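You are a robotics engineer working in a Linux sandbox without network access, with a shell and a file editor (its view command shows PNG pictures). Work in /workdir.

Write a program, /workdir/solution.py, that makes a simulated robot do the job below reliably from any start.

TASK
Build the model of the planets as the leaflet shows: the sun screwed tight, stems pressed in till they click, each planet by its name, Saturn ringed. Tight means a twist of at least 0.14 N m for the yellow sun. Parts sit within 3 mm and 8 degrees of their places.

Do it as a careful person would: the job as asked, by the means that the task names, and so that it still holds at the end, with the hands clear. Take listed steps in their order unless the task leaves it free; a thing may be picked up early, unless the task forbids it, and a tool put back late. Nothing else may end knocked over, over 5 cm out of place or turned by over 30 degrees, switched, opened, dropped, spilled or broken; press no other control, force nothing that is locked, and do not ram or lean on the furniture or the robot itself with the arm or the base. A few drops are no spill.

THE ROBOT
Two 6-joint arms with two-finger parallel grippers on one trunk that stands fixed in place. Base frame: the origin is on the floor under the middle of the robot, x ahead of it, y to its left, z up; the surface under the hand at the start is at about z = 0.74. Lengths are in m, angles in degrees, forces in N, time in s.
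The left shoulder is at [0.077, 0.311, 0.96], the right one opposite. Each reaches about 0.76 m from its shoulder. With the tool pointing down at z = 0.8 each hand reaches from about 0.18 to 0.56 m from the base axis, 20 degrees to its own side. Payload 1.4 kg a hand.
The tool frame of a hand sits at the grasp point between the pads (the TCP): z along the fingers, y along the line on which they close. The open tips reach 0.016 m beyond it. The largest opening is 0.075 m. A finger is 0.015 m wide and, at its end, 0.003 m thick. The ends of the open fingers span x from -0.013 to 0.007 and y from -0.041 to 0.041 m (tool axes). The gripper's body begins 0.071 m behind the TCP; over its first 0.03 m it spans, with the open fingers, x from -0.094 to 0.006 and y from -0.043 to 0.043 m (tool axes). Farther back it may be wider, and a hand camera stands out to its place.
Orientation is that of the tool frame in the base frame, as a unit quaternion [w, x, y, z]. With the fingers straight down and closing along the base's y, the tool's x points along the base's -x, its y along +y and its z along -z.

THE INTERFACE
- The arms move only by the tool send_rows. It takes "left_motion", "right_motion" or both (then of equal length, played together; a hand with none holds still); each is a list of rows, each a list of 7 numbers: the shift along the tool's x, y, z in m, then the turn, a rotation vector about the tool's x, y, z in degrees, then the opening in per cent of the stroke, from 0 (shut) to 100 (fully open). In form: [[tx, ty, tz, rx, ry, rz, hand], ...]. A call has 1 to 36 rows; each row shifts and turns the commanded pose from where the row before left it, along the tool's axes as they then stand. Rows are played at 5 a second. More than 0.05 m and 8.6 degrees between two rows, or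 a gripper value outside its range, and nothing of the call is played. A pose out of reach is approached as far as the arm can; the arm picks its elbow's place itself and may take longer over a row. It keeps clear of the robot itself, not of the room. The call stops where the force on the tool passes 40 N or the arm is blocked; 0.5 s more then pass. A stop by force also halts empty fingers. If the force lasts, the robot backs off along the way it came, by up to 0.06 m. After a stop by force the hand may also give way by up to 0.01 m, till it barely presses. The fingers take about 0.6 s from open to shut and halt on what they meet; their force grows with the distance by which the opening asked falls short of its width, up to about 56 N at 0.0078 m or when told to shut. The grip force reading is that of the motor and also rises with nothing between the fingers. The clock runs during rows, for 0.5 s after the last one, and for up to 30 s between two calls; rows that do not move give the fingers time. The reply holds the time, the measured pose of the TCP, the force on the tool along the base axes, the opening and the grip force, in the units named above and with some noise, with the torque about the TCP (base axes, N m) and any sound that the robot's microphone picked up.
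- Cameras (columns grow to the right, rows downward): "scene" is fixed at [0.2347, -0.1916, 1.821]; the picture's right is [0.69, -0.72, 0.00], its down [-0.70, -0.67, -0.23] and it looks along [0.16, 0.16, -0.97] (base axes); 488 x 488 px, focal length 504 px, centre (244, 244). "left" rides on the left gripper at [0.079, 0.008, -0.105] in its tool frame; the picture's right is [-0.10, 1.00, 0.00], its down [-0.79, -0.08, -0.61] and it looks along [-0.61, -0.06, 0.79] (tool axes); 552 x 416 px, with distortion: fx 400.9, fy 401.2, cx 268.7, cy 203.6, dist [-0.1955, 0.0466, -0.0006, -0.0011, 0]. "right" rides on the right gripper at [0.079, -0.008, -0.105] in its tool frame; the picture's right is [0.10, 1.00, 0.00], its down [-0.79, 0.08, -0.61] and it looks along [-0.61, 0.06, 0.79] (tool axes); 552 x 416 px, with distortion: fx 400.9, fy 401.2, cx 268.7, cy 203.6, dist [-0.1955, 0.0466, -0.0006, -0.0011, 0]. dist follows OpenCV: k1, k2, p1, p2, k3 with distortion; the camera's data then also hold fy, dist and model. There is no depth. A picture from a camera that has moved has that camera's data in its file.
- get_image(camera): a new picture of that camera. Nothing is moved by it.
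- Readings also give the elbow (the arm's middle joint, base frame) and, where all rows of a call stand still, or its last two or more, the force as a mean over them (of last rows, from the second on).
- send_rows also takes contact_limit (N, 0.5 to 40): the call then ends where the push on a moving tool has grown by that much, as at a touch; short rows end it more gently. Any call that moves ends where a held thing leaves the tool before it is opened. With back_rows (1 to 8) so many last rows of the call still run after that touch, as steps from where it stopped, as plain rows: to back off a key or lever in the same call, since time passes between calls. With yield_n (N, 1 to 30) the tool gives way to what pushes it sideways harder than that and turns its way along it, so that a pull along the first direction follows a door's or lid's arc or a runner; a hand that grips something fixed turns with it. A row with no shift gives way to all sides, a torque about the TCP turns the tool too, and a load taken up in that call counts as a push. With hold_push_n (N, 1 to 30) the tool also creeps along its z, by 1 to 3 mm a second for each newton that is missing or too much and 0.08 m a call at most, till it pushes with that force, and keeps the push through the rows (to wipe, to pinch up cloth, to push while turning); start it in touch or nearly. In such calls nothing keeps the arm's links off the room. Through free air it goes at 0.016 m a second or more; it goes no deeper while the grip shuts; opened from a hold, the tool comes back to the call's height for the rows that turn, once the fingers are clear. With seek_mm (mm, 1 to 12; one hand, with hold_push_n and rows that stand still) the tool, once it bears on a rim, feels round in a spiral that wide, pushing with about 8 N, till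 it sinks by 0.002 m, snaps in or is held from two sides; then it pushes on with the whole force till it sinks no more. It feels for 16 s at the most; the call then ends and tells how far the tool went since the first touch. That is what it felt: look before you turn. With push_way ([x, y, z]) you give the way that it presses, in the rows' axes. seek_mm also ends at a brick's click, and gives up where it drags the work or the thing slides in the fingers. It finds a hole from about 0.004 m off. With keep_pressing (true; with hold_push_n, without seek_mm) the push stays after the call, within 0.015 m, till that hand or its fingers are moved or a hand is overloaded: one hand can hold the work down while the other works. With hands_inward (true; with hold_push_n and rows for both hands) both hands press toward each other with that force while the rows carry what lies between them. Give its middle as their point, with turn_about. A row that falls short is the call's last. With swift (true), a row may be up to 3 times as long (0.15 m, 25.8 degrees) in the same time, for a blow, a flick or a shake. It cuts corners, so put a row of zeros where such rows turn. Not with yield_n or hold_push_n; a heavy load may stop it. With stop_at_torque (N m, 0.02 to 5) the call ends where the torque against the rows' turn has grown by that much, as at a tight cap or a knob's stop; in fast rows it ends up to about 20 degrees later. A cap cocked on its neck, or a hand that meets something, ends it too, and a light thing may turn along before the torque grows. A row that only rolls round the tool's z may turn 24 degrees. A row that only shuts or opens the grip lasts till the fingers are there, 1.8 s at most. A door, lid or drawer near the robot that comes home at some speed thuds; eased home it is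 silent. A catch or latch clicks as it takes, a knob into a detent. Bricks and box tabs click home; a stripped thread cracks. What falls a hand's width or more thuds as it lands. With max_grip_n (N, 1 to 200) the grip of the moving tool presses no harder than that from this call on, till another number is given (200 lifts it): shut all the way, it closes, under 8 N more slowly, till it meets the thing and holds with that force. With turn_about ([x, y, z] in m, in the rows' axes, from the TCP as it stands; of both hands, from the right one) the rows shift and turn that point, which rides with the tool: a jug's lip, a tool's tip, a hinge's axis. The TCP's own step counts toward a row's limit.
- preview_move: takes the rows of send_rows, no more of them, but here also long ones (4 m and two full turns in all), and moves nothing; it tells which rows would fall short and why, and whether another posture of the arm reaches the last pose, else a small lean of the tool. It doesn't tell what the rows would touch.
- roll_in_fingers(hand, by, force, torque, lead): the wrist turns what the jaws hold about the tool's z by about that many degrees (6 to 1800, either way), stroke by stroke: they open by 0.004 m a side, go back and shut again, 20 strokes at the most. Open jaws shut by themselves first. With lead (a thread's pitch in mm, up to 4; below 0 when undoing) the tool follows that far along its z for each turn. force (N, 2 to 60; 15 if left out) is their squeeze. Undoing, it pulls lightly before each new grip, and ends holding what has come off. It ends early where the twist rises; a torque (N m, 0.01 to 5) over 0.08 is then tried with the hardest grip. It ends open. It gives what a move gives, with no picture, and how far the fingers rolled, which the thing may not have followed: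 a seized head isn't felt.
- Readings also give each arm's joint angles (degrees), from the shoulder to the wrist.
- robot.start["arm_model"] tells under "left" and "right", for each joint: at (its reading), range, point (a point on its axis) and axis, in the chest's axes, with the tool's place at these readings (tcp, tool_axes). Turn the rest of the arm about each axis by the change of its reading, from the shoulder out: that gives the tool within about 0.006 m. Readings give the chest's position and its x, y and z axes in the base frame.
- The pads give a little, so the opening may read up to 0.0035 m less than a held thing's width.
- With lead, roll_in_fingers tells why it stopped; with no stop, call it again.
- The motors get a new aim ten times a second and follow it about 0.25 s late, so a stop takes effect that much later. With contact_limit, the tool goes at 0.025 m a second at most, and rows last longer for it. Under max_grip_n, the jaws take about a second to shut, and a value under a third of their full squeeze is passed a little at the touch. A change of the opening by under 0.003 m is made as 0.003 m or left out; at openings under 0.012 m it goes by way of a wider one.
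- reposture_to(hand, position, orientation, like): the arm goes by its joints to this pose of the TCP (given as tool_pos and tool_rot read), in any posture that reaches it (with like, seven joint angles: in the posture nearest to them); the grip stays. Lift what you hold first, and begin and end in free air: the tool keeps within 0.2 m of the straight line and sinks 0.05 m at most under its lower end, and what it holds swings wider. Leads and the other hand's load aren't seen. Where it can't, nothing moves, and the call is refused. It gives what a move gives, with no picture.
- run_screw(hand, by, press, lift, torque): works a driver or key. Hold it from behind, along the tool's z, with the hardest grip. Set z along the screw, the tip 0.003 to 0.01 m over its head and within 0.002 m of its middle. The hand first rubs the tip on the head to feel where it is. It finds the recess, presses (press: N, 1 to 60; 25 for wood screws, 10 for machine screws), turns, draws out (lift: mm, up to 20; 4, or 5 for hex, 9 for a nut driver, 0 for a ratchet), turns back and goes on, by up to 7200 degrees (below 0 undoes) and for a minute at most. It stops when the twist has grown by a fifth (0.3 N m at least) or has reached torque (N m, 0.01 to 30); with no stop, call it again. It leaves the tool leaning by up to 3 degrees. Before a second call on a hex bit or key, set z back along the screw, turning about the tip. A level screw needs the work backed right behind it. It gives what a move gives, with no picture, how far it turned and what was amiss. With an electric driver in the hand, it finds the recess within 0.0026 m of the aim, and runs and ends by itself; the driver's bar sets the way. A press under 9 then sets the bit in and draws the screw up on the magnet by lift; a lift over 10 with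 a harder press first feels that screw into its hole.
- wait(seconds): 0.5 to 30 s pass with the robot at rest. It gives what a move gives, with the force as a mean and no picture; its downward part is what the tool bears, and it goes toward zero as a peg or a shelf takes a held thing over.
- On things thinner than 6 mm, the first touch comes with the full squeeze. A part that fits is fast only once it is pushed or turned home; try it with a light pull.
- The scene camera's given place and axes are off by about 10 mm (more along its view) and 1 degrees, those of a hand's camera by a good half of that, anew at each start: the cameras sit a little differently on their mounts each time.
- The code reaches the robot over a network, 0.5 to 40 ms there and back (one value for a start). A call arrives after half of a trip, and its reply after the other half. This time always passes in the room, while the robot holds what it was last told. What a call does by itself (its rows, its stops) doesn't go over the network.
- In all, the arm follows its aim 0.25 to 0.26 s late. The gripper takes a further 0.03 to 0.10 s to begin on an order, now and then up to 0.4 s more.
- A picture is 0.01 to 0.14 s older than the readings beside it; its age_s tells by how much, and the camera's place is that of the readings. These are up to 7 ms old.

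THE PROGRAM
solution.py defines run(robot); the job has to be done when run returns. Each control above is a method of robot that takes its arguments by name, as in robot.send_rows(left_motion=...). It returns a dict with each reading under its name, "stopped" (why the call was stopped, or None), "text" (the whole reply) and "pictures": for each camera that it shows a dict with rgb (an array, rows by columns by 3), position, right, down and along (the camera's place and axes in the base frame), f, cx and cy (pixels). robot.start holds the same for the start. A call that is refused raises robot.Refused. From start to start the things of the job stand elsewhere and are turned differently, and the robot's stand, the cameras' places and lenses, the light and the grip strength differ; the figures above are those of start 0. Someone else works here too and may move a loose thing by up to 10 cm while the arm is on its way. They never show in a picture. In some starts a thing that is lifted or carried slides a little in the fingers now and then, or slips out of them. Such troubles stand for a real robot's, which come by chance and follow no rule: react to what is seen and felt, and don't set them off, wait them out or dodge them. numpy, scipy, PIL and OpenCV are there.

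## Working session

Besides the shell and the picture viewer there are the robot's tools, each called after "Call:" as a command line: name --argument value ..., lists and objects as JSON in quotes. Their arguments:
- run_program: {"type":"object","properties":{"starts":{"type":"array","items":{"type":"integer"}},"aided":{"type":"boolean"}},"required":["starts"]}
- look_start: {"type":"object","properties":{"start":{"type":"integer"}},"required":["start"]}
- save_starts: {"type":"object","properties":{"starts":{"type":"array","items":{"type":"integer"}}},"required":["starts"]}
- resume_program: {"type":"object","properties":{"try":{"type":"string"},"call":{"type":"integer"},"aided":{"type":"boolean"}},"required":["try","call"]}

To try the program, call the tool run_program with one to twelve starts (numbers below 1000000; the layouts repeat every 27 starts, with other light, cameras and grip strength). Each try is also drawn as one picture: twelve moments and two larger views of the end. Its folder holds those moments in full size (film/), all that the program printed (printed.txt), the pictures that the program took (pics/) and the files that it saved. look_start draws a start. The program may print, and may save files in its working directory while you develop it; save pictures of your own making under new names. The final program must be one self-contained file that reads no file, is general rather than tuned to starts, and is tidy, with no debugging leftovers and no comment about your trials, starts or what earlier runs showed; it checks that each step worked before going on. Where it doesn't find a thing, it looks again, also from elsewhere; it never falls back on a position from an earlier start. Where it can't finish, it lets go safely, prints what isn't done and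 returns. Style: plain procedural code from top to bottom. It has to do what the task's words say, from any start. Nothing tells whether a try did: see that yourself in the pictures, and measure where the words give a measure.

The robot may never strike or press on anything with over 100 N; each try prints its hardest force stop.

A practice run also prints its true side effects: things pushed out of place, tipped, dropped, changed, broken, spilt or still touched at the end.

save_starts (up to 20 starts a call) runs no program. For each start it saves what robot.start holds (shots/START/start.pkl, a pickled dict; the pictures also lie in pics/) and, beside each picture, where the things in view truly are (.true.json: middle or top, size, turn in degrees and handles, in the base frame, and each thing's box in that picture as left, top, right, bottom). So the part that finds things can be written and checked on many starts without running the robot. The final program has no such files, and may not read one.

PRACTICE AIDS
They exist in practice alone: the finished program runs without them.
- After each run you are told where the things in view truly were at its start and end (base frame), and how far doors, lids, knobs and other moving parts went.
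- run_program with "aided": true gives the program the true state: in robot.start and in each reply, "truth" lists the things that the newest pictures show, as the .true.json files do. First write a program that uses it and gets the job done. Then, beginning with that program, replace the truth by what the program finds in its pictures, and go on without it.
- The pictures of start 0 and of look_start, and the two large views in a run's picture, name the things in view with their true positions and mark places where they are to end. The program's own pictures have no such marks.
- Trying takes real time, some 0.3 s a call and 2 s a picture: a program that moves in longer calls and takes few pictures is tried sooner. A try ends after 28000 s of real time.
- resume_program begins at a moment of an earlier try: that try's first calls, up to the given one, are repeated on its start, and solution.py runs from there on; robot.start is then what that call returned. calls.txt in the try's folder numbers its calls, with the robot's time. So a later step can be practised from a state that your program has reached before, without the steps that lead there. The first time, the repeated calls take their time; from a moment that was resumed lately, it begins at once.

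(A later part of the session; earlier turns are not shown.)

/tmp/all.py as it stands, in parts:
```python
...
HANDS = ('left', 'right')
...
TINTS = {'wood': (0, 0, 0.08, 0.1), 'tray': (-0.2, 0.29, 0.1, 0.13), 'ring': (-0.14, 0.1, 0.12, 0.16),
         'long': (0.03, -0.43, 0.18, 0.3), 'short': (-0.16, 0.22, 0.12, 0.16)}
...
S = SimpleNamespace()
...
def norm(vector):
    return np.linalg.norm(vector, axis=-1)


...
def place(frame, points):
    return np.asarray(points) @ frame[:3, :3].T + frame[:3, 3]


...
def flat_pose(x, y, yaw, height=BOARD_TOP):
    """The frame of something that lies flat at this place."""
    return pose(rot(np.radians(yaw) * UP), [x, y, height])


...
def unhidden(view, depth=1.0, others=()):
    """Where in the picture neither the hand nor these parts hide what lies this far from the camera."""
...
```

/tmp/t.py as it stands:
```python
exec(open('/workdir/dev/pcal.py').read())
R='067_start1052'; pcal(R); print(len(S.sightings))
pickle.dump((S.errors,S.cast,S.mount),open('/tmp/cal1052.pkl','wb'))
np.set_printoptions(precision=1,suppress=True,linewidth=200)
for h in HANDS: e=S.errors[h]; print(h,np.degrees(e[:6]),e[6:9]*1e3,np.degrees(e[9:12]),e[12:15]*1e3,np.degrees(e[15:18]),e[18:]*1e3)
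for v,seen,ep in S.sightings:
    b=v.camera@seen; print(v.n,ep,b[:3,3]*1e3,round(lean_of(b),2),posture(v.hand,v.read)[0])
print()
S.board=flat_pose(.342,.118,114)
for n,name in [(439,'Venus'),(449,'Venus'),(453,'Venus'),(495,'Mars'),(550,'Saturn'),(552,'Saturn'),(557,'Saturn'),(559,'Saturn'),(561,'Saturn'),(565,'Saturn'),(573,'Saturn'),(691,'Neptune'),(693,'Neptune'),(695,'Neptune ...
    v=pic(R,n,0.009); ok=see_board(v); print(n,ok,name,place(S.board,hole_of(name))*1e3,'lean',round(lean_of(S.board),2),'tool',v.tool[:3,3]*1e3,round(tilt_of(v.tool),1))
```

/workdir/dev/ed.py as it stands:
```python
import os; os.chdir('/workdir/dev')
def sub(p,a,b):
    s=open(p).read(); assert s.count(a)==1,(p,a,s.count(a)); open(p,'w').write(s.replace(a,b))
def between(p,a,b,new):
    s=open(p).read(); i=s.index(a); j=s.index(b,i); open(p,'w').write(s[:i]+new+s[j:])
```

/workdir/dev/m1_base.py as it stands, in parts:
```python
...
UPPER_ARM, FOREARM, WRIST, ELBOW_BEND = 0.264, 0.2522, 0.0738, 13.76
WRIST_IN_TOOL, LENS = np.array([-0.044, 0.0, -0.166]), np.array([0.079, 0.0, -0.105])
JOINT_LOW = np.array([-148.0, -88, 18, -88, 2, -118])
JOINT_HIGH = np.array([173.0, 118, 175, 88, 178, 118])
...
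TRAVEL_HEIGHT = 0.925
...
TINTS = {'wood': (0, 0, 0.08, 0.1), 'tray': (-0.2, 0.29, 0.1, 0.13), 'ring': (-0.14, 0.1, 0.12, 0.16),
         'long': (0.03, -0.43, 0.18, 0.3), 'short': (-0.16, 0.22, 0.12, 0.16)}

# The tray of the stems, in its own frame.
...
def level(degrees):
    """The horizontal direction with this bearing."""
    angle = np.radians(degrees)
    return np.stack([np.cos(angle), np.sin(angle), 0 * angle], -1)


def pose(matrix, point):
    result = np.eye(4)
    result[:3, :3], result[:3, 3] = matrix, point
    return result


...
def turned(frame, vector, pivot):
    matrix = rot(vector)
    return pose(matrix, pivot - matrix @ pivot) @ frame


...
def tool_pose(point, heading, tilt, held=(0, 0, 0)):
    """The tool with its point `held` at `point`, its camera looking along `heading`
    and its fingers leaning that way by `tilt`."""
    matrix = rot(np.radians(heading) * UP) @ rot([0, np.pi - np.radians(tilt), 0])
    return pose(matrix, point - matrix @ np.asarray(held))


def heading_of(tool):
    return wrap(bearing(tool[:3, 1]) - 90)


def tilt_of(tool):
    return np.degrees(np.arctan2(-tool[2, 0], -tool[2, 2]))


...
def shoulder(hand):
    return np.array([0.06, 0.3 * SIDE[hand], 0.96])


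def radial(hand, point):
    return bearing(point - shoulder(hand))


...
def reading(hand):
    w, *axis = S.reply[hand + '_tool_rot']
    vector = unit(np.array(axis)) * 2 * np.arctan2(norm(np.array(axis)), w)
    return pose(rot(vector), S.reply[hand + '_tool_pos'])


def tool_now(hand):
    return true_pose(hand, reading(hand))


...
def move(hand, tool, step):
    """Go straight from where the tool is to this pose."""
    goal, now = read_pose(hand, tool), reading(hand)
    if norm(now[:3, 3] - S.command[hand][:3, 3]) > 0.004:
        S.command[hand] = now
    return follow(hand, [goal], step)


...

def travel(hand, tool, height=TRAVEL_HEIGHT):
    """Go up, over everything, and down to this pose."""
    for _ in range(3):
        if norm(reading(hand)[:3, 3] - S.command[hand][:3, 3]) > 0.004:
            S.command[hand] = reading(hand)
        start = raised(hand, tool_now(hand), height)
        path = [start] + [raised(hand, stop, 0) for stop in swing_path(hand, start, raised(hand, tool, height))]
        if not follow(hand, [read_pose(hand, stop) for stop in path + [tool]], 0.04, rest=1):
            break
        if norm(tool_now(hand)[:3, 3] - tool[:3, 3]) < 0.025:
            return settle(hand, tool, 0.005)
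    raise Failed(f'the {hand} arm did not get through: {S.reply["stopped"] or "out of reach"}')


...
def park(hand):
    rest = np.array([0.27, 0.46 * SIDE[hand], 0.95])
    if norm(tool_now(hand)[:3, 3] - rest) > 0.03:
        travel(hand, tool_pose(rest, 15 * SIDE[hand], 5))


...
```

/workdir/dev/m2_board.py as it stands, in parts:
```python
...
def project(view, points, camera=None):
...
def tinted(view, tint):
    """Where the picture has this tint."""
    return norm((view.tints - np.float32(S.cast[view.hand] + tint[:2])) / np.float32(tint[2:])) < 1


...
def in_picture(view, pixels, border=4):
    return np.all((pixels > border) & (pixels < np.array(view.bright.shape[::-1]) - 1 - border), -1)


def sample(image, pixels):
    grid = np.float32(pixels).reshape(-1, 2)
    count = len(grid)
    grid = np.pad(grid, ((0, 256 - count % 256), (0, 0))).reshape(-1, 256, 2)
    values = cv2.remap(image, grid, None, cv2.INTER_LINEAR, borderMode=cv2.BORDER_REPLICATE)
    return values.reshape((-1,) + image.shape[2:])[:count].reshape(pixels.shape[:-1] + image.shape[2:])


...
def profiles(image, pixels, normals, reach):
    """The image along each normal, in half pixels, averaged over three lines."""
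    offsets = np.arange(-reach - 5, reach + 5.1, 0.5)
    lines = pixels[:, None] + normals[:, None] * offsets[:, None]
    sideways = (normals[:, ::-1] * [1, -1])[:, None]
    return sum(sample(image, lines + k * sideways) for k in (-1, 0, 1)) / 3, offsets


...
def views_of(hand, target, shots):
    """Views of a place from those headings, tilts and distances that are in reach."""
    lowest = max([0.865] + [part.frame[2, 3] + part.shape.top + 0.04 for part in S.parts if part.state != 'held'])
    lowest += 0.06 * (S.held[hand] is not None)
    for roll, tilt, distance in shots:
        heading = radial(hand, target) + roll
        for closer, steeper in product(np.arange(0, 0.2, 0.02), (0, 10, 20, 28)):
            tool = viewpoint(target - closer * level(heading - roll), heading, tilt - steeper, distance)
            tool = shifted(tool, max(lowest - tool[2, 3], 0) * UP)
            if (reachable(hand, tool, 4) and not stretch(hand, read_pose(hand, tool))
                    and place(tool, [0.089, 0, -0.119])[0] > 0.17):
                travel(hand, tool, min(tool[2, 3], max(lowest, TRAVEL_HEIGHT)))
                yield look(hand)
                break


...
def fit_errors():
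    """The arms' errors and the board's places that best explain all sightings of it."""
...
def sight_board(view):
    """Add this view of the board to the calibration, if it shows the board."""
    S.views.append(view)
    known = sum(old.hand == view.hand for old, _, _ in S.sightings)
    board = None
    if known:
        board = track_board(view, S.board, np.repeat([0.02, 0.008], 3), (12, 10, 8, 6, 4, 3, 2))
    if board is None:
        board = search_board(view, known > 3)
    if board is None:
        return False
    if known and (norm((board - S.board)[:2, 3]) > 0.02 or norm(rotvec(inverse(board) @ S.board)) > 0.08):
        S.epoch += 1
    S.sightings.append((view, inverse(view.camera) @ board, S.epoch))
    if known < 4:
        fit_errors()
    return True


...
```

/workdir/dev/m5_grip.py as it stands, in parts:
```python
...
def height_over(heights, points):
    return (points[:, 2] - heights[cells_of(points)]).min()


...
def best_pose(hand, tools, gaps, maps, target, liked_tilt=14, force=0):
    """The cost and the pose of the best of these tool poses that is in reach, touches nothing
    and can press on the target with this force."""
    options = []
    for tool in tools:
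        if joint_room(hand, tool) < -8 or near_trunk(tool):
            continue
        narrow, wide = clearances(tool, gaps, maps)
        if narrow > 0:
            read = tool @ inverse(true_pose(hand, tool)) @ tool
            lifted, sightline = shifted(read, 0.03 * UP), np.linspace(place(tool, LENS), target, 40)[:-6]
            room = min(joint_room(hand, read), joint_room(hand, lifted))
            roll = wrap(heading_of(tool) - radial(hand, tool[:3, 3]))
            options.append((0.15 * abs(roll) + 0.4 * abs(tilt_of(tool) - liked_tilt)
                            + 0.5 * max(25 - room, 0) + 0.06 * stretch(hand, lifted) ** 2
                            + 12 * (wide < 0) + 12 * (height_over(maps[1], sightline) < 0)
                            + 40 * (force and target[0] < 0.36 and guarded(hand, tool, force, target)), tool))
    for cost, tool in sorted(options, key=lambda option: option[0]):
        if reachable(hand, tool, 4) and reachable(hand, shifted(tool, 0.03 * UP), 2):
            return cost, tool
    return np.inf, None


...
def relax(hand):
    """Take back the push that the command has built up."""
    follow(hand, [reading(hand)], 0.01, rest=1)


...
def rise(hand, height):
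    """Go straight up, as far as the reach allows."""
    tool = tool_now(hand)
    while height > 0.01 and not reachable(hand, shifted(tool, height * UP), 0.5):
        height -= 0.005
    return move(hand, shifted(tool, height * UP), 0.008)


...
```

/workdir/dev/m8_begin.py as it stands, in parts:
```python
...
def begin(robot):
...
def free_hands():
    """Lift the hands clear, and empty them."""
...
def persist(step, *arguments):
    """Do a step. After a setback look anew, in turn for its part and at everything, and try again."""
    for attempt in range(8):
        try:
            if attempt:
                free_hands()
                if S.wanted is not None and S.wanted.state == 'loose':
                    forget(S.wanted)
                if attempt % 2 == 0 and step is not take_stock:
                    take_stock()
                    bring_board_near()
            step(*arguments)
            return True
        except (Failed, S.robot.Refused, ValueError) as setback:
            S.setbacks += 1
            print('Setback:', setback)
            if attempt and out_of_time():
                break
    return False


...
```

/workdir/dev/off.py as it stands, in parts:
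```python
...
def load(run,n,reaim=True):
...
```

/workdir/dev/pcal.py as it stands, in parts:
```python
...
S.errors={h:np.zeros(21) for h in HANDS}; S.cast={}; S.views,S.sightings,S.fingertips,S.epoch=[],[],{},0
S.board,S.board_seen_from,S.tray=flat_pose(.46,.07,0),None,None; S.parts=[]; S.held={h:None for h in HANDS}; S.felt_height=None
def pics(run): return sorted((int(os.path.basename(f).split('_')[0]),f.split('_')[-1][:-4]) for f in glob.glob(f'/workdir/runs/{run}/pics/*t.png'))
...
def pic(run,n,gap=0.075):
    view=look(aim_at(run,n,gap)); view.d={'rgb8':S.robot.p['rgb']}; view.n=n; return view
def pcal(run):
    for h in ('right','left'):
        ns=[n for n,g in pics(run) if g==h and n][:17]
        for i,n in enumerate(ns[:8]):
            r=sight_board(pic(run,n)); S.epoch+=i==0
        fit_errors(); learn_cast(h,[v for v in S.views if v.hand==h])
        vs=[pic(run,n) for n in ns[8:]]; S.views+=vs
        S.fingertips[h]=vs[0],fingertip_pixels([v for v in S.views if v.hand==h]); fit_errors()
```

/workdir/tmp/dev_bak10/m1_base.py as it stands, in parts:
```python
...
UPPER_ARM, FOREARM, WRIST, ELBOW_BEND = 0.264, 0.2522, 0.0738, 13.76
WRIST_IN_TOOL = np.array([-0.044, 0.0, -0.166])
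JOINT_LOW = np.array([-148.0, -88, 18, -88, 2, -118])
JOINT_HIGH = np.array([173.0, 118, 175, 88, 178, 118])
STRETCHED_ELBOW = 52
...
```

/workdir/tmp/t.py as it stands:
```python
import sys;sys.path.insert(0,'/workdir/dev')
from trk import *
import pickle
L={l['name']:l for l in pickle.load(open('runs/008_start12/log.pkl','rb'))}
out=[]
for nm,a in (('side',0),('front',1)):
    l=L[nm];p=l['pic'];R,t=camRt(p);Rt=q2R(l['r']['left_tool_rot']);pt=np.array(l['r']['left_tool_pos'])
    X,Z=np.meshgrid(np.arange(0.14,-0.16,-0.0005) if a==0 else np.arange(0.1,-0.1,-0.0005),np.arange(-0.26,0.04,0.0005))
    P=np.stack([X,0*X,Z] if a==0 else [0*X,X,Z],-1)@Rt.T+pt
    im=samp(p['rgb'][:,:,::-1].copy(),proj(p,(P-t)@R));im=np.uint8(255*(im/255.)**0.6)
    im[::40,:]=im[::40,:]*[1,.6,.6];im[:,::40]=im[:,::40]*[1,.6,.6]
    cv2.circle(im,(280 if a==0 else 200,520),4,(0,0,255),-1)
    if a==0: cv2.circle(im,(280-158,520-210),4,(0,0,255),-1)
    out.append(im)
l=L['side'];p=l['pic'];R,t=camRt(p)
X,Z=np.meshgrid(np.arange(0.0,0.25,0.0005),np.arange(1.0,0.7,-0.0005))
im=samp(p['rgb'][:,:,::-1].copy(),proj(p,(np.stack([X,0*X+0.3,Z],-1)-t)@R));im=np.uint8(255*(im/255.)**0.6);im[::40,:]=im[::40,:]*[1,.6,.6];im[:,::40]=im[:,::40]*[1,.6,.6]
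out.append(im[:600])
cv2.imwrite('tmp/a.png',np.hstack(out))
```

```bash
cd /workdir; sed -i 's/S.felt_height=None/S.felt_height=None; S.placed={}/' dev/pcal.py; time python3 /tmp/t.py; sed -n '/^def board_lines/,/^def match_board/p' dev/m2_board.py
```

```text
14
left [ 0.3  0.2  0.7 -0.6  0.3  2.1] [-0.  -1.3  2.2] [ 0.2 -0.2  0. ] [ 2.1 -0.1  0. ] [-0.1  0.4 -0.3] [ 2.4 -7.6 -2.2]
right [-0.3 -1.2  1.8  0.2  0.4  1.5] [ 0.   1.3 -2.8] [-0.7 -0.3 -0. ] [2.1 1.9 0.3] [ 0.2  0.5 -0.1] [  0.9   5.9 -21.1]
4 0 [444.1 193.2 760.9] 0.16 [42.8 41.7 57.3 80.8 89.9 -0.2]
6 1 [445.7 193.4 762.7] 0.07 [58.9 48.8 56.6 67.4 96.8 50.9]
9 1 [447.9 191.1 762.5] 0.12 [52.6 53.5 53.9 71.8 89.7 89. ]
11 1 [445.4 191.2 761.5] 0.35 [49.1 54.2 56.3 74.5 84.5 35.4]
14 1 [447.6 192.7 762.9] 0.25 [52.3 44.2 74.4 33.  89.5 -0.9]
16 1 [445.7 193.2 762.1] 0.1 [ 43.2  47.7  55.5  65.8  77.8 -49.3]
19 1 [442.1 193.7 762.1] 0.2 [ 52.2  53.9  53.8  72.1  88.6 -86.1]
21 1 [445.6 192.8 762.7] 0.51 [ 52.8  51.4  60.1  67.8  89.  -21.7]
47 1 [445.8 192.5 761.3] 0.02 [15.7 18.2 91.8 69.6 89.9  0. ]
55 2 [444.2 192.7 762.3] 0.36 [ 19.4  42.6  72.9  70.5  94.6 -35.3]
57 2 [445.7 191.9 762.1] 0.28 [ 16.1  -3.4 136.8  18.6  90.    1.5]
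60 2 [445.6 192.6 762.7] 0.09 [ 30.5   9.2 109.3  52.1 102.5  54.4]
62 2 [446.  194.9 762. ] 0.24 [16.5 31.8 87.3 60.5 90.4 86.2]
65 2 [446.1 192.3 762. ] 0.17 [15.7 34.3 85.4 59.8 90.3 21.3]

439 True Venus [321.4  48.5 762.5] lean 0.26 tool [273.6  99.  951.5] 0.7
449 True Venus [320.6  48.3 762.7] lean 0.47 tool [316.7  52.  835.7] 15.2
453 True Venus [320.7  48.4 763.2] lean 0.49 tool [316.2  52.8 829.7] 15.2
495 True Mars [298.4  99.7 763. ] lean 0.41 tool [294.7 102.8 833.5] 15.2
550 False Saturn [270.  163.7 762.7] lean 0.41 tool [213.8 201.5 951.6] 0.4
552 False Saturn [270.  163.7 762.7] lean 0.41 tool [280.  158.5 946.1] 0.4
557 False Saturn [270.  163.7 762.7] lean 0.41 tool [267.9 167.6 867.5] 15.8
559 False Saturn [270.  163.7 762.7] lean 0.41 tool [268.  166.5 849. ] 15.4
561 False Saturn [270.  163.7 762.7] lean 0.41 tool [268.4 166.7 836.2] 15.3
565 False Saturn [270.  163.7 762.7] lean 0.41 tool [267.8 165.6 829.9] 15.3
573 False Saturn [270.  163.7 762.7] lean 0.41 tool [268.1 164.7 827.3] 15.3
691 False Neptune [240.7 229.5 762.5] lean 0.41 tool [195.  285.7 951. ] 0.1
693 False Neptune [240.7 229.5 762.5] lean 0.41 tool [278.8 159.9 945.3] 0.5
695 True Neptune [240.8 230.5 762.4] lean 0.23 tool [275.3 113.3 945.1] -3.9
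698 False Neptune [240.8 230.5 762.4] lean 0.23 tool [236.1 235.1 861.7] 20.7
700 False Neptune [240.8 230.5 762.4] lean 0.23 tool [240.2 230.3 847.6] 21.1
702 False Neptune [240.8 230.5 762.4] lean 0.23 tool [239.6 230.1 833.1] 20.4
706 False Neptune [240.8 230.5 762.4] lean 0.23 tool [239.5 231.2 827.2] 20.2
710 False Neptune [240.8 230.5 762.4] lean 0.23 tool [239.8 231.  826.6] 20.2
722 False Neptune [240.8 230.5 762.4] lean 0.23 tool [242.1 232.  825.5] 22.9
731 False Neptune [240.8 230.5 762.4] lean 0.23 tool [240.6 236.7 825.7] 26.3
738 False Neptune [240.8 230.5 762.4] lean 0.23 tool [241.5 233.6 848.7] 24.7
1320 False Neptune [240.8 230.5 762.4] lean 0.23 tool [239.6 233.1 835.7] 9.7
def board_lines(eye):
    """Points, tangents and kinds of the board's orbits, free rims and edges."""
    parts = []
    for name in HOLES:
        radius = norm(hole_of(name) - POST)
        y = np.linspace(-0.063, 0.063, 36)
        y = y[(np.abs(y - 0.0255) > 0.006) & (y > -0.053) & (np.abs(y - hole_of(name)[1]) > 0.008)]
        angles = np.degrees(np.arcsin(y / radius))
        parts.append((POST + radius * level(angles), level(angles + 90), ORBIT))
        if name + ' stem' not in S.placed:
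            angles = np.arange(15, 360, 30)
            parts.append((hole_of(name) + HOLE_RIM * level(angles), level(angles + 90), RIM))
    for side in range(4):
        out, along = level(90 * side), level(90 * side + 90)
        distance, half = BOARD_HALF[side % 2], BOARD_HALF[1 - side % 2]
        steps = np.arange(0.008 - half, half - 0.004, 0.008)[:, None]
        parts.append((distance * out + steps * along, along + 0 * steps,
                      NEAR_EDGE if eye @ out > distance else FAR_EDGE))
    return (np.vstack([part[0] for part in parts]), np.vstack([part[1] for part in parts]),
            np.concatenate([np.full(len(part[0]), part[2]) for part in parts]))


def track_board(view, guess, spread, reaches=(8, 6, 4, 3, 2)):
    """The board's pose as this view shows it, from a near guess; None if it doesn't fit."""
    points, tangents, kinds = board_lines(place(inverse(guess), view.camera[:3, 3]))
    kind = kinds[:, None]

    def moved(x):
        return shifted(turned(guess, x[:3], view.tool[:3, 3]), x[3:])

    def outline(x):
        frame = moved(x)
        return place(frame, points), tangents @ frame[:3, :3].T

    def detect(x, pixels, normals, reach):
        bright, offsets = profiles(view.bright, pixels, normals, reach)
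        blue = profiles(view.blue, pixels, normals, reach)[0]
        slope = ndimage.gaussian_filter1d(bright, 1.6, axis=1, order=1)
        ridge = -4 * ndimage.gaussian_filter1d(bright, 2.0, axis=1, order=2)
        inner, outer = np.roll(blue, 8, 1), np.roll(blue, -8, 1)
        allowed = np.select(
            [kind == ORBIT, kind == RIM, kind == FAR_EDGE],
            [(inner > 0.12) & (outer > 0.12), (outer > 0.12) & (np.roll(blue, 3, 1) < 0),
             (inner > 0.12) & (outer < -0.06)], (inner > 0.12) & (np.roll(blue, -3, 1) > 0.12))
        response = np.select([kind == ORBIT, kind == FAR_EDGE], [ridge, slope], -slope)
        return best_peaks(response, allowed, offsets, reach, 1.2)

    x, _, agrees = fit_outline(view, outline, detect, spread, reaches)
    pixels, normals = outline_pixels(view, *outline(x))
    open_blue = np.minimum(*[sample(view.blue, pixels + k * normals) for k in (-4, 4)]) > 0.12
    orbits = (kinds == ORBIT) & open_blue & in_picture(view, pixels)
    enough = orbits.sum() >= (25 if reaches[0] > 8 else 12) and agrees[kinds != ORBIT].sum() >= 15
    return moved(x) if enough and agrees[orbits].mean() >= 0.75 else None


def board_pattern(cell):
    """The board from above: where it is blue, and where it is printed on."""
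    steps = np.arange(-round(0.2 / cell), round(0.2 / cell) + 1) * cell
    x, y = np.meshgrid(steps, steps)
    out = np.maximum(np.abs(x) - BOARD_HALF[0], np.abs(y) - BOARD_HALF[1])
    ink = np.zeros(x.shape)
    for hx, hy in HOLES.values():
        orbit = np.abs(np.hypot(x - POST[0], y) - np.hypot(hx - POST[0], hy)) < cell / 2
        label = (np.abs(x - hx) < 0.019) & (np.abs(y - hy + 0.02) < 0.004)
        ink = np.max([ink, 0.5 * orbit * (x > POST[0]), 0.7 * label,
                      np.hypot(x - hx, y - hy) < HOLE_RIM], 0)
    ink = ndimage.gaussian_filter(ink, 0.002 / cell) - ndimage.gaussian_filter(ink, 0.009 / cell)
    return np.float32(np.where(out < 0, 1, -1.0 * (out < 0.02))), np.float32(ink * (out < 0))


def match_board(view, camera, middle, reach, yaws, cell):
real	0m56.862s
user	0m55.310s
sys	0m0.366s
```

```bash
cd /workdir; sed -n '1,62p' dev/m2_board.py; grep -n "\.blue" dev/m*.py | cut -c1-170; cat > /tmp/t2.py <<'E'
exec(open('/workdir/dev/pcal.py').read())
R='067_start1052'; S.errors,S.cast,S.mount=pickle.load(open('/tmp/cal1052.pkl','rb')); print(S.cast)
S.board=flat_pose(.341,.118,114.2)
g=np.array(list(product(np.linspace(-.16,.16,40),np.linspace(-.07,.07,20),[0])))
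for n in [47,57,439,449,495,550,552,561,691,695,702,710,1320]:
    v=pic(R,n,0.009); b=flat_pose(.446,.192,151) if n<100 else S.board; px=project(v,place(b,g)); ok=in_picture(v,px)&(sample(unhidden(v),px)>0)
    print(n,'board blue',np.percentile(sample(v.blue,px)[ok],[25,50,75,95]).round(3),'wood',np.median(v.blue[tinted(v,TINTS['wood'])]).round(3))
E
python3 /tmp/t2.py
```

```text
# ------------------------------------------------------------------- pictures

def look(hand):
    """A new picture with its lens, and the camera's and the tool's true poses."""
    picture = S.robot.get_image(camera=hand)['pictures'][hand]
    rgb = cv2.GaussianBlur(picture['rgb'].astype(np.float32), (0, 0), 0.6)
    view = SimpleNamespace(
        hand=hand, rgb=rgb, root=np.sqrt(rgb + 10), read=reading(hand), gap=gap_now(hand),
        focal=np.array([picture['f'], picture.get('fy', picture['f'])]),
        centre=np.array([picture['cx'], picture['cy']]) - 0.5,
        dist=np.array(picture.get('dist', np.zeros(5)), float),
        tints=cv2.blur(np.log((rgb[..., ::2] + 10) / (rgb[..., 1:2] + 10)), (3, 3)),
        bright=rgb @ np.float32([0.3, 0.5, 0.2]),
        blue=(rgb[..., 2] - rgb[..., 0]) / (rgb[..., 2] + rgb[..., 0] + 20))
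    across, down = cv2.Sobel(view.root, -1, 1, 0) / 8, cv2.Sobel(view.root, -1, 0, 1) / 8
    view.grain = cv2.GaussianBlur(np.dstack([(across * across).sum(2), (across * down).sum(2),
                                             (down * down).sum(2)]), (0, 0), 1.3)
    return aim(view)


def aim(view):
    view.tool = true_pose(view.hand, view.read)
    view.camera = view.tool @ camera_mount(view.hand, S.errors[view.hand])
    return view


def project(view, points, camera=None):
    local = place(inverse(view.camera if camera is None else camera), points)
    x, y = np.moveaxis(np.clip(local[..., :2] / np.maximum(local[..., 2:], 1e-4), -3, 3), -1, 0)
    k1, k2, p1, p2, k3 = view.dist
    r2 = x * x + y * y
    gain = 1 + r2 * (k1 + r2 * (k2 + r2 * k3))
    return np.stack([x * gain + 2 * p1 * x * y + p2 * (r2 + 2 * x * x),
                     y * gain + 2 * p2 * x * y + p1 * (r2 + 2 * y * y)], -1) * view.focal + view.centre


def rays_of(view, pixels):
    """The directions in which these pixels look."""
    flat = cv2.undistortPoints(((pixels - view.centre) / view.focal)[:, None], np.eye(3), view.dist)[:, 0]
    return np.c_[flat, np.ones(len(flat))] @ view.camera[:3, :3].T


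def tinted(view, tint):
    """Where the picture has this tint."""
    return norm((view.tints - np.float32(S.cast[view.hand] + tint[:2])) / np.float32(tint[2:])) < 1


def learn_cast(hand, views):
    """The table's tint in this hand's camera: the commonest of the warm ones."""
    tints = np.vstack([view.tints[::4, ::4].reshape(-1, 2) for view in views])
    cast = np.median(tints[tints[:, 0] - tints[:, 1] > 0.2], 0)
    S.cast[hand] = np.median(tints[norm(tints - cast) < 0.1], 0)


def in_picture(view, pixels, border=4):
    return np.all((pixels > border) & (pixels < np.array(view.bright.shape[::-1]) - 1 - border), -1)


def sample(image, pixels):
    grid = np.float32(pixels).reshape(-1, 2)
    count = len(grid)
    grid = np.pad(grid, ((0, 256 - count % 256), (0, 0))).reshape(-1, 256, 2)
dev/m2_board.py:195:        blue = profiles(view.blue, pixels, normals, reach)[0]
dev/m2_board.py:208:    open_blue = np.minimum(*[sample(view.blue, pixels + k * normals) for k in (-4, 4)]) > 0.12
dev/m2_board.py:231:    cover = cv2.morphologyEx(np.uint8(view.blue > 0.12), cv2.MORPH_CLOSE, np.ones((13, 13))) > 0
dev/m2_board.py:234:    images = 1.0 * cover - (view.blue < -0.1) * ~cover, 25 * cv2.blur(ink, (3, 3))
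dev/m4_table.py:27:    flat = wood | tinted(view, TINTS['tray']) | (view.blue > 0.2) & (view.rgb[..., 1] < 0.75 * view.rgb[..., 2])
{'right': array([ 0.1759, -0.2496], dtype=float32), 'left': array([ 0.334 , -0.3147], dtype=float32)}
47 board blue [0.075 0.101 0.127 0.159] wood -0.33
57 board blue [0.072 0.102 0.125 0.157] wood -0.329
439 board blue [0.048 0.1   0.129 0.161] wood -0.329
449 board blue [0.068 0.102 0.131 0.165] wood -0.318
495 board blue [0.046 0.088 0.119 0.156] wood -0.32
550 board blue [0.04  0.086 0.107 0.135] wood -0.333
552 board blue [0.013 0.08  0.101 0.133] wood -0.331
561 board blue [0.015 0.076 0.098 0.13 ] wood -0.323
691 board blue [-0.058  0.069  0.088  0.116] wood -0.335
695 board blue [0.041 0.089 0.113 0.153] wood -0.336
702 board blue [0.025 0.068 0.088 0.116] wood -0.32
710 board blue [0.021 0.067 0.086 0.113] wood -0.319
1320 board blue [-0.21   0.06   0.088  0.122] wood -0.335
```

```bash
cd /workdir; sed -n '/^def match_board/,/^def set_board/p' dev/m2_board.py; sed -n 15,40p dev/m4_table.py; cat > /tmp/t3.py <<'E'
exec(open('/workdir/dev/off.py').read())
out=[]
for d in sorted(glob.glob('/workdir/runs/0[4-6]*')):
  for h in HANDS:
    fs=sorted((int(os.path.basename(f).split('_')[0]),f) for f in glob.glob(f'{d}/pics/*{h}.png'))[1:9]
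    if len(fs)<8: continue
    T=[];B=[]
    for n,f in fs[::3]:
        rgb=cv2.blur(cv2.imread(f)[...,::-1].astype(np.float32),(3,3))[::4,::4].reshape(-1,3); T.append(np.log((rgb[:,::2]+10)/(rgb[:,1:2]+10))); B.append(rgb@[.3,.5,.2])
    t=np.vstack(T); B=np.concatenate(B); c=np.median(t[t[:,0]-t[:,1]>.2],0); w=norm(t-c)<.1; c=np.median(t[w],0)
    r=t-c; b=(r[:,1]>.45)&(r[:,0]>-.6)&(r[:,0]<-.1)
    if b.sum()<500: continue
    out.append((c[0]-c[1],c[0]+c[1],*np.median(r[b],0),np.median(B[w]),np.median(B[b]),os.path.basename(d),h))
out.sort(); pickle.dump(out,open('/tmp/casts.pkl','wb'))
A=np.array([o[:6] for o in out],float); print(len(A)); print(np.percentile(A,[0,2,10,50,90,98,100],axis=0).round(3))
for o in out[:5]+out[-8:]: print(np.round(o[:6],3),o[6:])
E
time python3 /tmp/t3.py
```

```text
def match_board(view, camera, middle, reach, yaws, cell):
    """The flat pose near `middle` at which the board's pattern best matches the picture."""
    cover = cv2.morphologyEx(np.uint8(view.blue > 0.12), cv2.MORPH_CLOSE, np.ones((13, 13))) > 0
    red = view.rgb[..., 0]
    ink = np.clip((red - cv2.medianBlur(np.uint8(red), 21)) / 60, 0, 1) * cover
    images = 1.0 * cover - (view.blue < -0.1) * ~cover, 25 * cv2.blur(ink, (3, 3))
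    return match_patterns(view, camera, images, board_pattern(cell), np.r_[middle[:2], BOARD_TOP],
                          reach, yaws, cell)[1:]


def search_board(view, calibrated=True):
    """The board's pose, wherever it lies in this view; None if it isn't seen."""
    spread = np.repeat([0.01, 0.005] if calibrated else [0.05, 0.02], 3)
    leans = [0 * UP] + list(np.outer([0.012 if calibrated else 0.06], level(np.arange(0, 360, 60))).reshape(-1, 3))
    eye, ray = view.camera[:3, 3], view.camera[:3, 2]
    middle = eye + ray * min((BOARD_TOP - eye[2]) / min(ray[2], -0.1), 0.35)
    for lean in leans:
        camera = turned(view.camera, lean, view.tool[:3, 3])
        x, y, yaw = match_board(view, camera, middle, 0.24, np.arange(0, 360, 4), 0.004)
        for flip in (0, 180):
            near = match_board(view, camera, np.array([x, y]), 0.04, yaw + flip + np.arange(-6, 6.1, 1.5), 0.002)
            board = track_board(view, view.camera @ inverse(camera) @ flat_pose(*near), spread,
                                (12, 10, 8, 6, 4, 3, 2))
            if board is not None:
                return board
    return None


def flattened(board):
    return flat_pose(*board[:2, 3], bearing(board[:3, 0]))


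def pin(part, spot):
    """Note that this part stands on the board at this spot of the board's frame."""
    part.state, part.spot, part.seen_from = 'placed', spot, S.board_seen_from
    part.frame, part.doubt = axis_pose(place(S.board, spot), UP), spread_of(0.004, 0.0005)
    return part


def set_board(board, camera):
    size = 2 * round(radius / CELL) + 1
    return cv2.getStructuringElement(cv2.MORPH_ELLIPSE, (size, size))


def beyond(frame, half, points=GRID):
    """How far these points lie outside a flat rectangle."""
    return (np.abs(place(inverse(frame), points)[..., :2]) - half).max(-1)


def chart(view):
    """Enter in the table's map where this view shows bare wood, where a tray or the board, and where anything."""
    wood = tinted(view, TINTS['wood'])
    flat = wood | tinted(view, TINTS['tray']) | (view.blue > 0.2) & (view.rgb[..., 1] < 0.75 * view.rgb[..., 2])
    for known, image, height in ((S.bare, wood, TABLE), (S.low, flat, TRAY_RIM), (S.seen, 1, TABLE)):
        points = GRID + height * UP
        near = norm(points - view.camera[:3, 3]) < 0.5
        pixels = project(view, points[near])
        known[near] |= in_picture(view, pixels) & (sample(np.uint8(image) * unhidden(view, 1.0, S.parts), pixels) > 0)


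def floor_at(points):
    """The height on which a part would rest at these places."""
    height = np.where(cv2.blur(np.float32(S.bare), (35, 35))[cells_of(points)] > 0.4, TABLE, TRAY_FLOOR)
    if S.tray is not None:
        out = beyond(S.tray, TRAY_HALF, points)
        on_cross = norm(place(inverse(S.tray), points)[..., :2] - RING_SEAT) < 0.025
217
[[  0.282  -0.116  -0.285   0.633 112.406  64.6  ]
 [  0.331  -0.105  -0.281   0.636 128.284  74.075]
 [  0.387  -0.093  -0.278   0.639 132.903  78.344]
 [  0.433  -0.069  -0.271   0.655 145.633  86.344]
 [  0.483  -0.048  -0.265   0.673 161.06   96.282]
 [  0.526  -0.037  -0.263   0.675 168.816 103.043]
 [  0.689   0.009  -0.261   0.679 184.756 117.667]]
[  0.282  -0.11   -0.273   0.652 130.289  78.011] ('043_start113', 'left')
[  0.296  -0.109  -0.272   0.644 144.067  82.489] ('061_start1025', 'left')
[  0.305  -0.028  -0.268   0.639 157.094  88.983] ('066_start1046', 'left')
[  0.326  -0.08   -0.278   0.667 154.922  94.678] ('060_start282', 'right')
[  0.328  -0.101  -0.271   0.642 152.356  90.411] ('064_start1036', 'left')
[  0.522  -0.061  -0.273   0.67  147.856  86.289] ('056_start205', 'right')
[  0.523  -0.037  -0.27    0.669 159.961  95.756] ('049_start165', 'right')
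[  0.524  -0.051  -0.268   0.652 159.433  90.089] ('042_start95', 'left')
[  0.527  -0.063  -0.275   0.671 141.167  81.2  ] ('059_start264', 'right')
[  0.527  -0.071  -0.263   0.638 158.056  84.7  ] ('057_start236', 'left')
[  0.549  -0.049  -0.276   0.672 135.8    78.711] ('064_start1034', 'right')
[  0.572  -0.004  -0.261   0.641 142.144  81.711] ('063_start318', 'left')
[  0.689   0.009  -0.263   0.645 143.422  78.733] ('067_start1052', 'left')
real	0m12.776s
user	0m8.625s
sys	0m1.887s
```

```bash
cd /workdir/dev; python3 - <<'E'
exec(open('/workdir/dev/ed.py').read())
p='/workdir/dev/m2_board.py'
sub(p,'''def learn_cast(hand, views):
    """The table's tint in this hand's camera: the commonest of the warm ones."""
    tints = np.vstack([view.tints[::4, ::4].reshape(-1, 2) for view in views])
    cast = np.median(tints[tints[:, 0] - tints[:, 1] > 0.2], 0)
    S.cast[hand] = np.median(tints[norm(tints - cast) < 0.1], 0)
''','''def blueness(view):
    """How much more blue than red the picture would be without its camera's cast."""
    red, blue = S.cast[view.hand]
    return view.blue + np.float32((red - blue - WOOD_WARMTH) / 2)


def learn_cast(hand):
    """The table's tint in this hand's camera: the commonest of the warmer ones."""
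    tints = np.vstack([view.tints[::4, ::4].reshape(-1, 2) for view in S.views if view.hand == hand])
    warmth = tints[:, 0] - tints[:, 1]
    S.cast[hand] = np.median(tints[warmth >= np.percentile(warmth, 75)], 0)
    for _ in range(3):
        S.cast[hand] = np.median(tints[norm(tints - S.cast[hand]) < 0.1], 0)
''')
sub(p,"    kind = kinds[:, None]\n","    kind, blues = kinds[:, None], blueness(view)\n")
sub(p,"profiles(view.blue, pixels","profiles(blues, pixels")
sub(p,"sample(view.blue, pixels + k","sample(blues, pixels + k")
sub(p,'''    cover = cv2.morphologyEx(np.uint8(view.blue > 0.12), cv2.MORPH_CLOSE, np.ones((13, 13))) > 0
    red = view.rgb[..., 0]
''','''    red, blue = view.rgb[..., 0], blueness(view)
    cover = cv2.morphologyEx(np.uint8(blue > 0.12), cv2.MORPH_CLOSE, np.ones((13, 13))) > 0
''')
sub(p,"(view.blue < -0.1)","(blue < -0.1)")
sub(p,'''    S.views.append(view)
    known =''','''    S.views.append(view)
    learn_cast(view.hand)
    known =''')
sub(p,'''            fit_errors()
            return learn_cast(hand, [view for view in S.views if view.hand == hand])
''','''            return fit_errors()
''')
sub('/workdir/dev/m4_table.py','''    wood = tinted(view, TINTS['wood'])
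    flat = wood | tinted(view, TINTS['tray']) | (view.blue > 0.2) & (view.rgb[..., 1] < 0.75 * view.rgb[..., 2])
''','''    wood = tinted(view, TINTS['wood'])
    flat = wood | tinted(view, TINTS['tray']) | tinted(view, TINTS['board'])
''')
sub('/workdir/dev/m1_base.py','''         'long': (0.03, -0.43, 0.18, 0.3), 'short': (-0.16, 0.22, 0.12, 0.16)}
''','''         'board': (-0.27, 0.655, 0.12, 0.2), 'long': (0.03, -0.43, 0.18, 0.3), 'short': (-0.16, 0.22, 0.12, 0.16)}
WOOD_WARMTH = 0.43  # log(red / blue) of the table in a camera without a cast
''')
E
cat > /tmp/t4.py <<'E'
exec(open('/workdir/dev/off.py').read())
out=[]
for d in sorted(glob.glob('/workdir/runs/0[4-6]*')):
  for h in HANDS:
    fs=sorted((int(os.path.basename(f).split('_')[0]),f) for f in glob.glob(f'{d}/pics/*{h}.png'))[1:9]
    if len(fs)<8 or fs[0][0]>70: continue
    V=[]
    for n,f in fs:
        rgb=cv2.GaussianBlur(cv2.imread(f)[...,::-1].astype(np.float32),(0,0),.6); V.append(SimpleNamespace(hand=h,rgb=rgb,tints=cv2.blur(np.log((rgb[..., ::2] + 10) / (rgb[..., 1:2] + 10)), (3, 3))))
    t=np.vstack([v.tints[::4,::4].reshape(-1,2) for v in V]); c=np.median(t[t[:,0]-t[:,1]>.2],0); c=np.median(t[norm(t-c)<.1],0)
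    S.cast={}; S.views=V[:1]; learn_cast(h); c1=S.cast[h]; S.views=V; learn_cast(h); c8=S.cast[h]
    v=V[3]; rgb=v.rgb; old=((rgb[..., 2] - rgb[..., 0]) / (rgb[..., 2] + rgb[..., 0] + 20)>.2)&(rgb[...,1]<.75*rgb[...,2]); new=tinted(v,TINTS['board'])
    out.append((norm(c8-c),norm(c1-c8),(old&~new).sum()/max(old.sum(),1),(new&~old).sum()/max(new.sum(),1),os.path.basename(d),h,c,c8))
A=np.array([o[:4] for o in out],float); print(len(A)); print(np.percentile(A,[0,50,90,98,100],axis=0).round(4))
for k in range(3):
    for o in sorted(out,key=lambda o:-o[k])[:4]: print(k,np.round(o[:4],3),*o[4:])
E
time python3 /tmp/t4.py; sed -i 's/fit_errors(); learn_cast(h,\[v for v in S.views if v.hand==h\])/fit_errors()/' pcal.py; time python3 /tmp/t.py | tail -42
```

```text
217
[[0.     0.0002 0.     0.0125]
 [0.     0.0042 0.0001 0.1142]
 [0.0001 0.0074 0.0061 0.4349]
 [0.0001 0.0113 0.0142 0.6196]
 [0.0278 0.0133 0.0223 1.    ]]
0 [0.028 0.001 0.    1.   ] 067_start1052 left [ 0.334  -0.3147] [ 0.3481 -0.3386]
0 [0.001 0.005 0.007 0.92 ] 063_start318 left [ 0.2836 -0.2867] [ 0.2839 -0.2872]
0 [0.    0.004 0.    0.708] 057_start236 left [ 0.2286 -0.301 ] [ 0.2288 -0.3013]
0 [0.    0.    0.004 0.638] 043_start134 left [ 0.2164 -0.298 ] [ 0.2165 -0.2981]
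1 [0.    0.013 0.    0.148] 061_start1000 right [ 0.1887 -0.2855] [ 0.1887 -0.2855]
1 [0.    0.012 0.001 0.073] 049_start163 right [ 0.1749 -0.2341] [ 0.1749 -0.2341]
1 [0.    0.011 0.    0.097] 067_start1054 right [ 0.1879 -0.2566] [ 0.1879 -0.2566]
1 [0.    0.011 0.    0.113] 052_start175 right [ 0.1849 -0.2463] [ 0.1849 -0.2463]
2 [0.    0.005 0.022 0.288] 050_start180 right [ 0.2018 -0.2932] [ 0.2018 -0.2932]
2 [0.    0.005 0.02  0.164] 066_start1045 right [ 0.1883 -0.2379] [ 0.1883 -0.2379]
2 [0.    0.006 0.018 0.151] 066_start1044 right [ 0.1937 -0.264 ] [ 0.1937 -0.264 ]
2 [0.    0.006 0.014 0.114] 058_start241 right [ 0.1839 -0.2537] [ 0.1839 -0.2537]
left [ 0.4  0.1  0.9 -0.7  0.3  2.4] [ 0.2 -1.3  1.9] [ 0.1 -0.2  0. ] [ 1.6 -0.6 -1.3] [-0.   0.5 -0.4] [ 2.2 -7.6 -2.2]
right [-0.3 -1.2  1.8  0.2  0.4  1.5] [-0.2  1.3 -2.8] [-0.7 -0.3 -0. ] [2.1 1.9 0.4] [ 0.2  0.5 -0.1] [  0.9   5.9 -21.1]
4 0 [443.6 193.5 760.9] 0.16 [42.8 41.7 57.3 80.8 89.9 -0.2]
6 1 [445.1 193.6 762.7] 0.07 [58.9 48.8 56.6 67.4 96.8 50.9]
9 1 [447.4 191.4 762.5] 0.12 [52.6 53.5 53.9 71.8 89.7 89. ]
11 1 [444.8 191.5 761.5] 0.35 [49.1 54.2 56.3 74.5 84.5 35.4]
14 1 [447.  193.  762.9] 0.25 [52.3 44.2 74.4 33.  89.5 -0.9]
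16 1 [445.1 193.5 762.1] 0.1 [ 43.2  47.7  55.5  65.8  77.8 -49.3]
19 1 [441.5 193.9 762.1] 0.2 [ 52.2  53.9  53.8  72.1  88.6 -86.1]
21 1 [445.  193.1 762.7] 0.51 [ 52.8  51.4  60.1  67.8  89.  -21.7]
47 1 [445.1 192.4 761.3] 0.16 [15.7 18.2 91.8 69.6 89.9  0. ]
49 2 [445.2 193.  762.2] 0.19 [ -0.9  12.1 112.   45.6  72.5 -58.8]
52 2 [444.1 192.2 761.9] 0.2 [ 14.9  32.4  84.9  62.4  89.5 -89.2]
55 2 [443.6 192.6 762.3] 0.34 [ 19.4  42.6  72.9  70.5  94.6 -35.3]
57 2 [445.  191.9 762.1] 0.32 [ 16.1  -3.4 136.8  18.6  90.    1.5]
60 2 [444.7 192.4 762.5] 0.07 [ 30.5   9.2 109.3  52.1 102.5  54.4]
62 2 [445.1 194.2 762. ] 0.33 [16.5 31.8 87.3 60.5 90.4 86.2]
65 2 [445.2 192.  762.1] 0.21 [15.7 34.3 85.4 59.8 90.3 21.3]

439 True Venus [321.   48.6 763. ] lean 0.42 tool [273.   99.2 951.2] 0.8
449 True Venus [320.3  48.6 763. ] lean 0.43 tool [316.1  52.2 835.8] 15.4
453 True Venus [320.4  48.8 763.4] lean 0.48 tool [315.7  52.9 829.9] 15.3
495 True Mars [298.   99.9 763.4] lean 0.59 tool [294.1 102.7 833.5] 15.4
550 True Saturn [269.1 163.9 762.1] lean 0.41 tool [213.2 201.3 950.9] 0.5
552 True Saturn [270.3 163.6 762.1] lean 0.36 tool [279.3 158.5 945.6] 0.6
557 True Saturn [269.8 164.8 762.4] lean 0.47 tool [267.2 167.3 867.1] 16.0
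559 True Saturn [269.7 164.5 762.7] lean 0.51 tool [267.4 166.2 848.7] 15.5
561 True Saturn [269.5 164.8 762.9] lean 0.48 tool [267.7 166.4 835.9] 15.4
565 True Saturn [268.8 163.7 762.3] lean 0.49 tool [267.1 165.2 829.6] 15.4
573 True Saturn [268.6 163.6 762.7] lean 0.5 tool [267.5 164.4 827.1] 15.5
691 True Neptune [239.6 230.4 761.6] lean 0.31 tool [194.5 285.  950. ] 0.3
693 True Neptune [240.7 229.9 762.4] lean 0.31 tool [278.1 159.9 944.8] 0.6
695 True Neptune [240.1 230.3 762.5] lean 0.42 tool [274.5 113.3 944.7] -3.9
698 True Neptune [240.  229.1 761.7] lean 0.5 tool [235.7 234.4 861.1] 20.8
700 True Neptune [240.  229.4 761.4] lean 0.51 tool [239.8 229.6 847.1] 21.2
702 True Neptune [239.6 229.7 761.7] lean 0.49 tool [239.3 229.3 832.6] 20.5
706 True Neptune [239.8 230.6 761.9] lean 0.51 tool [239.2 230.4 826.7] 20.4
710 True Neptune [239.9 230.5 761.8] lean 0.51 tool [239.4 230.2 826.1] 20.4
722 True Neptune [240.8 231.8 760.8] lean 0.23 tool [241.8 231.2 825.1] 23.0
731 True Neptune [240.1 232.4 761.2] lean 0.16 tool [240.3 235.8 825.2] 26.4
738 True Neptune [241.5 229.4 762.8] lean 0.6 tool [241.2 232.7 848.1] 24.9
1320 True Neptune [241.  230.6 762.1] lean 0.3 tool [239.  232.5 835.2] 9.8
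real	0m38.104s
user	0m31.135s
sys	0m1.065s

real	0m9.710s
user	0m9.354s
sys	0m0.320s
```

```bash
cd /workdir/dev; python3 - <<'E'
exec(open('/workdir/dev/ed.py').read())
sub('/workdir/dev/m1_base.py','''def travel(hand, tool, height=TRAVEL_HEIGHT):
    """Go up, over everything, and down to this pose."""
    for _ in range(3):
        if norm(''','''def near_shoulder(hand, tool):
    """Whether the hand's camera comes so near its shoulder that the robot may hold it back."""
    return norm((place(tool, HOUSING) - shoulder(hand))[:2]) < 0.095


def travel(hand, tool, height=TRAVEL_HEIGHT):
    """Go up, over everything, and down to this pose. If held back at its shoulder, the hand leans away from it."""
    for again in range(3):
        here = tool_now(hand)
        if again and near_shoulder(hand, here):
            move(hand, turned(here, 0.2 * level(radial(hand, here[:3, 3]) + 90), here[:3, 3]), 0.01)
        if norm(''')
sub('/workdir/dev/m1_base.py','''WRIST_IN_TOOL, LENS = np.array([-0.044, 0.0, -0.166]), np.array([0.079, 0.0, -0.105])
''','''WRIST_IN_TOOL = np.array([-0.044, 0.0, -0.166])
LENS, HOUSING = np.array([0.079, 0.0, -0.105]), np.array([0.089, 0.0, -0.119])
''')
sub('/workdir/dev/m2_board.py','place(tool, [0.089, 0, -0.119])[0]','place(tool, HOUSING)[0]')
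sub('/workdir/dev/m5_grip.py','''                            + 12 * (wide < 0) + 12 * (height_over(maps[1], sightline) < 0)
''','''                            + 12 * (wide < 0) + 12 * (height_over(maps[1], sightline) < 0)
                            + 30 * near_shoulder(hand, read)
''')
sub('/workdir/dev/m8_begin.py','''            if attempt:
                free_hands()
                if S.wanted''','''            if attempt or any(S.held.values()):
                free_hands()
            if attempt:
                if S.wanted''')
E
cat > x32.py <<'E'
def run(robot):
    begin(robot); h='left'
    def show(tag):
        r=reading(h); c=place(r,HOUSING); print(tag,(r[:3,3]*1e3).round(),round(heading_of(r)),round(tilt_of(r)),'cam',(c*1e3).round(),round(1e3*norm((c-shoulder(h))[:2])))
    for h,head,y in (('left',-20,.232),('left',0,.3),('right',20,-.232)):
        for z,tilt in ((.83,14),(.82,24)):
            try:
                travel(h,tool_pose(np.array([.28,y,z]),head,tilt))
                for _ in range(2): move(h,tool_pose(np.array([.215,y,z]),head,tilt),.005)
                show('in')
                if z==.83 and head==-20: print([l for l in S.reply['text'].split('\n') if not l.startswith(('left','right','chest','t:'))])
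                relax(h); rise(h,.04); show('rose'); t=S.reply['t']
                park(h); show('parked %.0f'%(S.reply['t']-t))
            except Failed as e: print(e); show('failed'); move(h,tool_pose(np.array([.3,y,.87]),head,10),.01); show('out')
E
cat m[1-9]*.py x32.py > ../solution.py
```

```text
(no output)
```

Call:
run_program --starts '[1052]' --aided true

```text
start 1052: the program ran to its end; ended at 99 s after 42 calls; force stops 0; side effects: none; picture: runs/068_start1052/film.png
truly, at the start (base frame, m): planet board middle [0.446, 0.192, 0.77], turned 151.0 degrees; grey planet middle [0.497, -0.165, 0.754], turned -92.0 degrees; cream planet middle [0.435, -0.083, 0.757], turned -92.0 degrees; blue planet middle [0.565, -0.168, 0.757], turned -92.0 degrees; red planet middle [0.5, -0.085, 0.755], turned -92.0 degrees; orange planet middle [0.64, -0.091, 0.766], turned -92.0 degrees; planet ring middle [0.632, 0.51, 0.755], turned -90.0 degrees; beige planet middle [0.637, -0.171, 0.762], turned -92.0 degrees; teal planet middle [0.432, -0.163, 0.76], turned -92.0 degrees; purple planet middle [0.568, -0.088, 0.759], turned -92.0 degrees; short silver stem middle [0.403, 0.375, 0.746], turned 124.0 degrees; long gold stem middle [0.435, 0.5, 0.786], turned -90.0 degrees; short silver stem middle [0.48, 0.43, 0.771], turned -90.0 degrees; long gold stem middle [0.48, 0.5, 0.786], turned -90.0 degrees; short silver stem middle [0.525, 0.43, 0.771], turned -90.0 degrees; long gold stem middle [0.525, 0.5, 0.786], turned -90.0 degrees
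truly, at the end (base frame, m): planet board middle [0.446, 0.192, 0.77], turned 151.0 degrees; grey planet middle [0.497, -0.165, 0.754], turned -92.0 degrees; blue planet middle [0.565, -0.168, 0.757], turned -92.0 degrees; red planet middle [0.5, -0.085, 0.755], turned -92.0 degrees; orange planet middle [0.64, -0.091, 0.766], turned -92.0 degrees; planet ring middle [0.632, 0.51, 0.755], turned -90.0 degrees; beige planet middle [0.637, -0.171, 0.762], turned -92.0 degrees; teal planet middle [0.432, -0.163, 0.76], turned -92.0 degrees; purple planet middle [0.568, -0.088, 0.759], turned -92.0 degrees; short silver stem middle [0.403, 0.375, 0.746], turned 124.0 degrees; long gold stem middle [0.435, 0.5, 0.786], turned -90.0 degrees; short silver stem middle [0.48, 0.43, 0.771], turned -90.0 degrees; long gold stem middle [0.48, 0.5, 0.786], turned -90.0 degrees; short silver stem middle [0.525, 0.43, 0.771], turned -90.0 degrees; long gold stem middle [0.525, 0.5, 0.786], turned -90.0 degrees; short silver stem middle [0.57, 0.43, 0.771], turned -90.0 degrees
in [235. 231. 830.] -20 14 cam [127. 271. 924.] 73
[]
rose [252. 233. 869.] -20 14 cam [144. 272. 964.] 89
parked 5 [272. 459. 950.] 15 6 cam [ 175.  433. 1060.] 176
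in [238. 231. 821.] -20 24 cam [116. 276. 893.] 61
rose [257. 231. 859.] -20 24 cam [135. 276. 932.] 79
parked 7 [271. 457. 951.] 15 5 cam [ 175.  431. 1062.] 175
in [249. 299. 831.] 0 14 cam [134. 300. 925.] 74
rose [278. 299. 869.] 0 14 cam [164. 299. 964.] 104
parked 4 [272. 458. 950.] 15 5 cam [ 176.  433. 1060.] 176
in [250. 300. 820.] 0 24 cam [120. 301. 892.] 60
rose [281. 300. 857.] 0 24 cam [152. 301. 931.] 92
parked 4 [272. 459. 952.] 15 6 cam [ 176.  433. 1061.] 176
in [ 235. -231.  831.] 20 14 cam [ 127. -271.  924.] 73
rose [ 252. -232.  869.] 20 14 cam [ 144. -270.  964.] 89
parked 5 [ 272. -459.  949.] -15 5 cam [ 175. -434. 1060.] 177
in [ 237. -231.  820.] 20 24 cam [ 116. -275.  892.] 61
rose [ 257. -231.  856.] 20 24 cam [ 135. -275.  929.] 79
parked 7 [ 272. -458.  951.] -14 5 cam [ 176. -434. 1061.] 177
```

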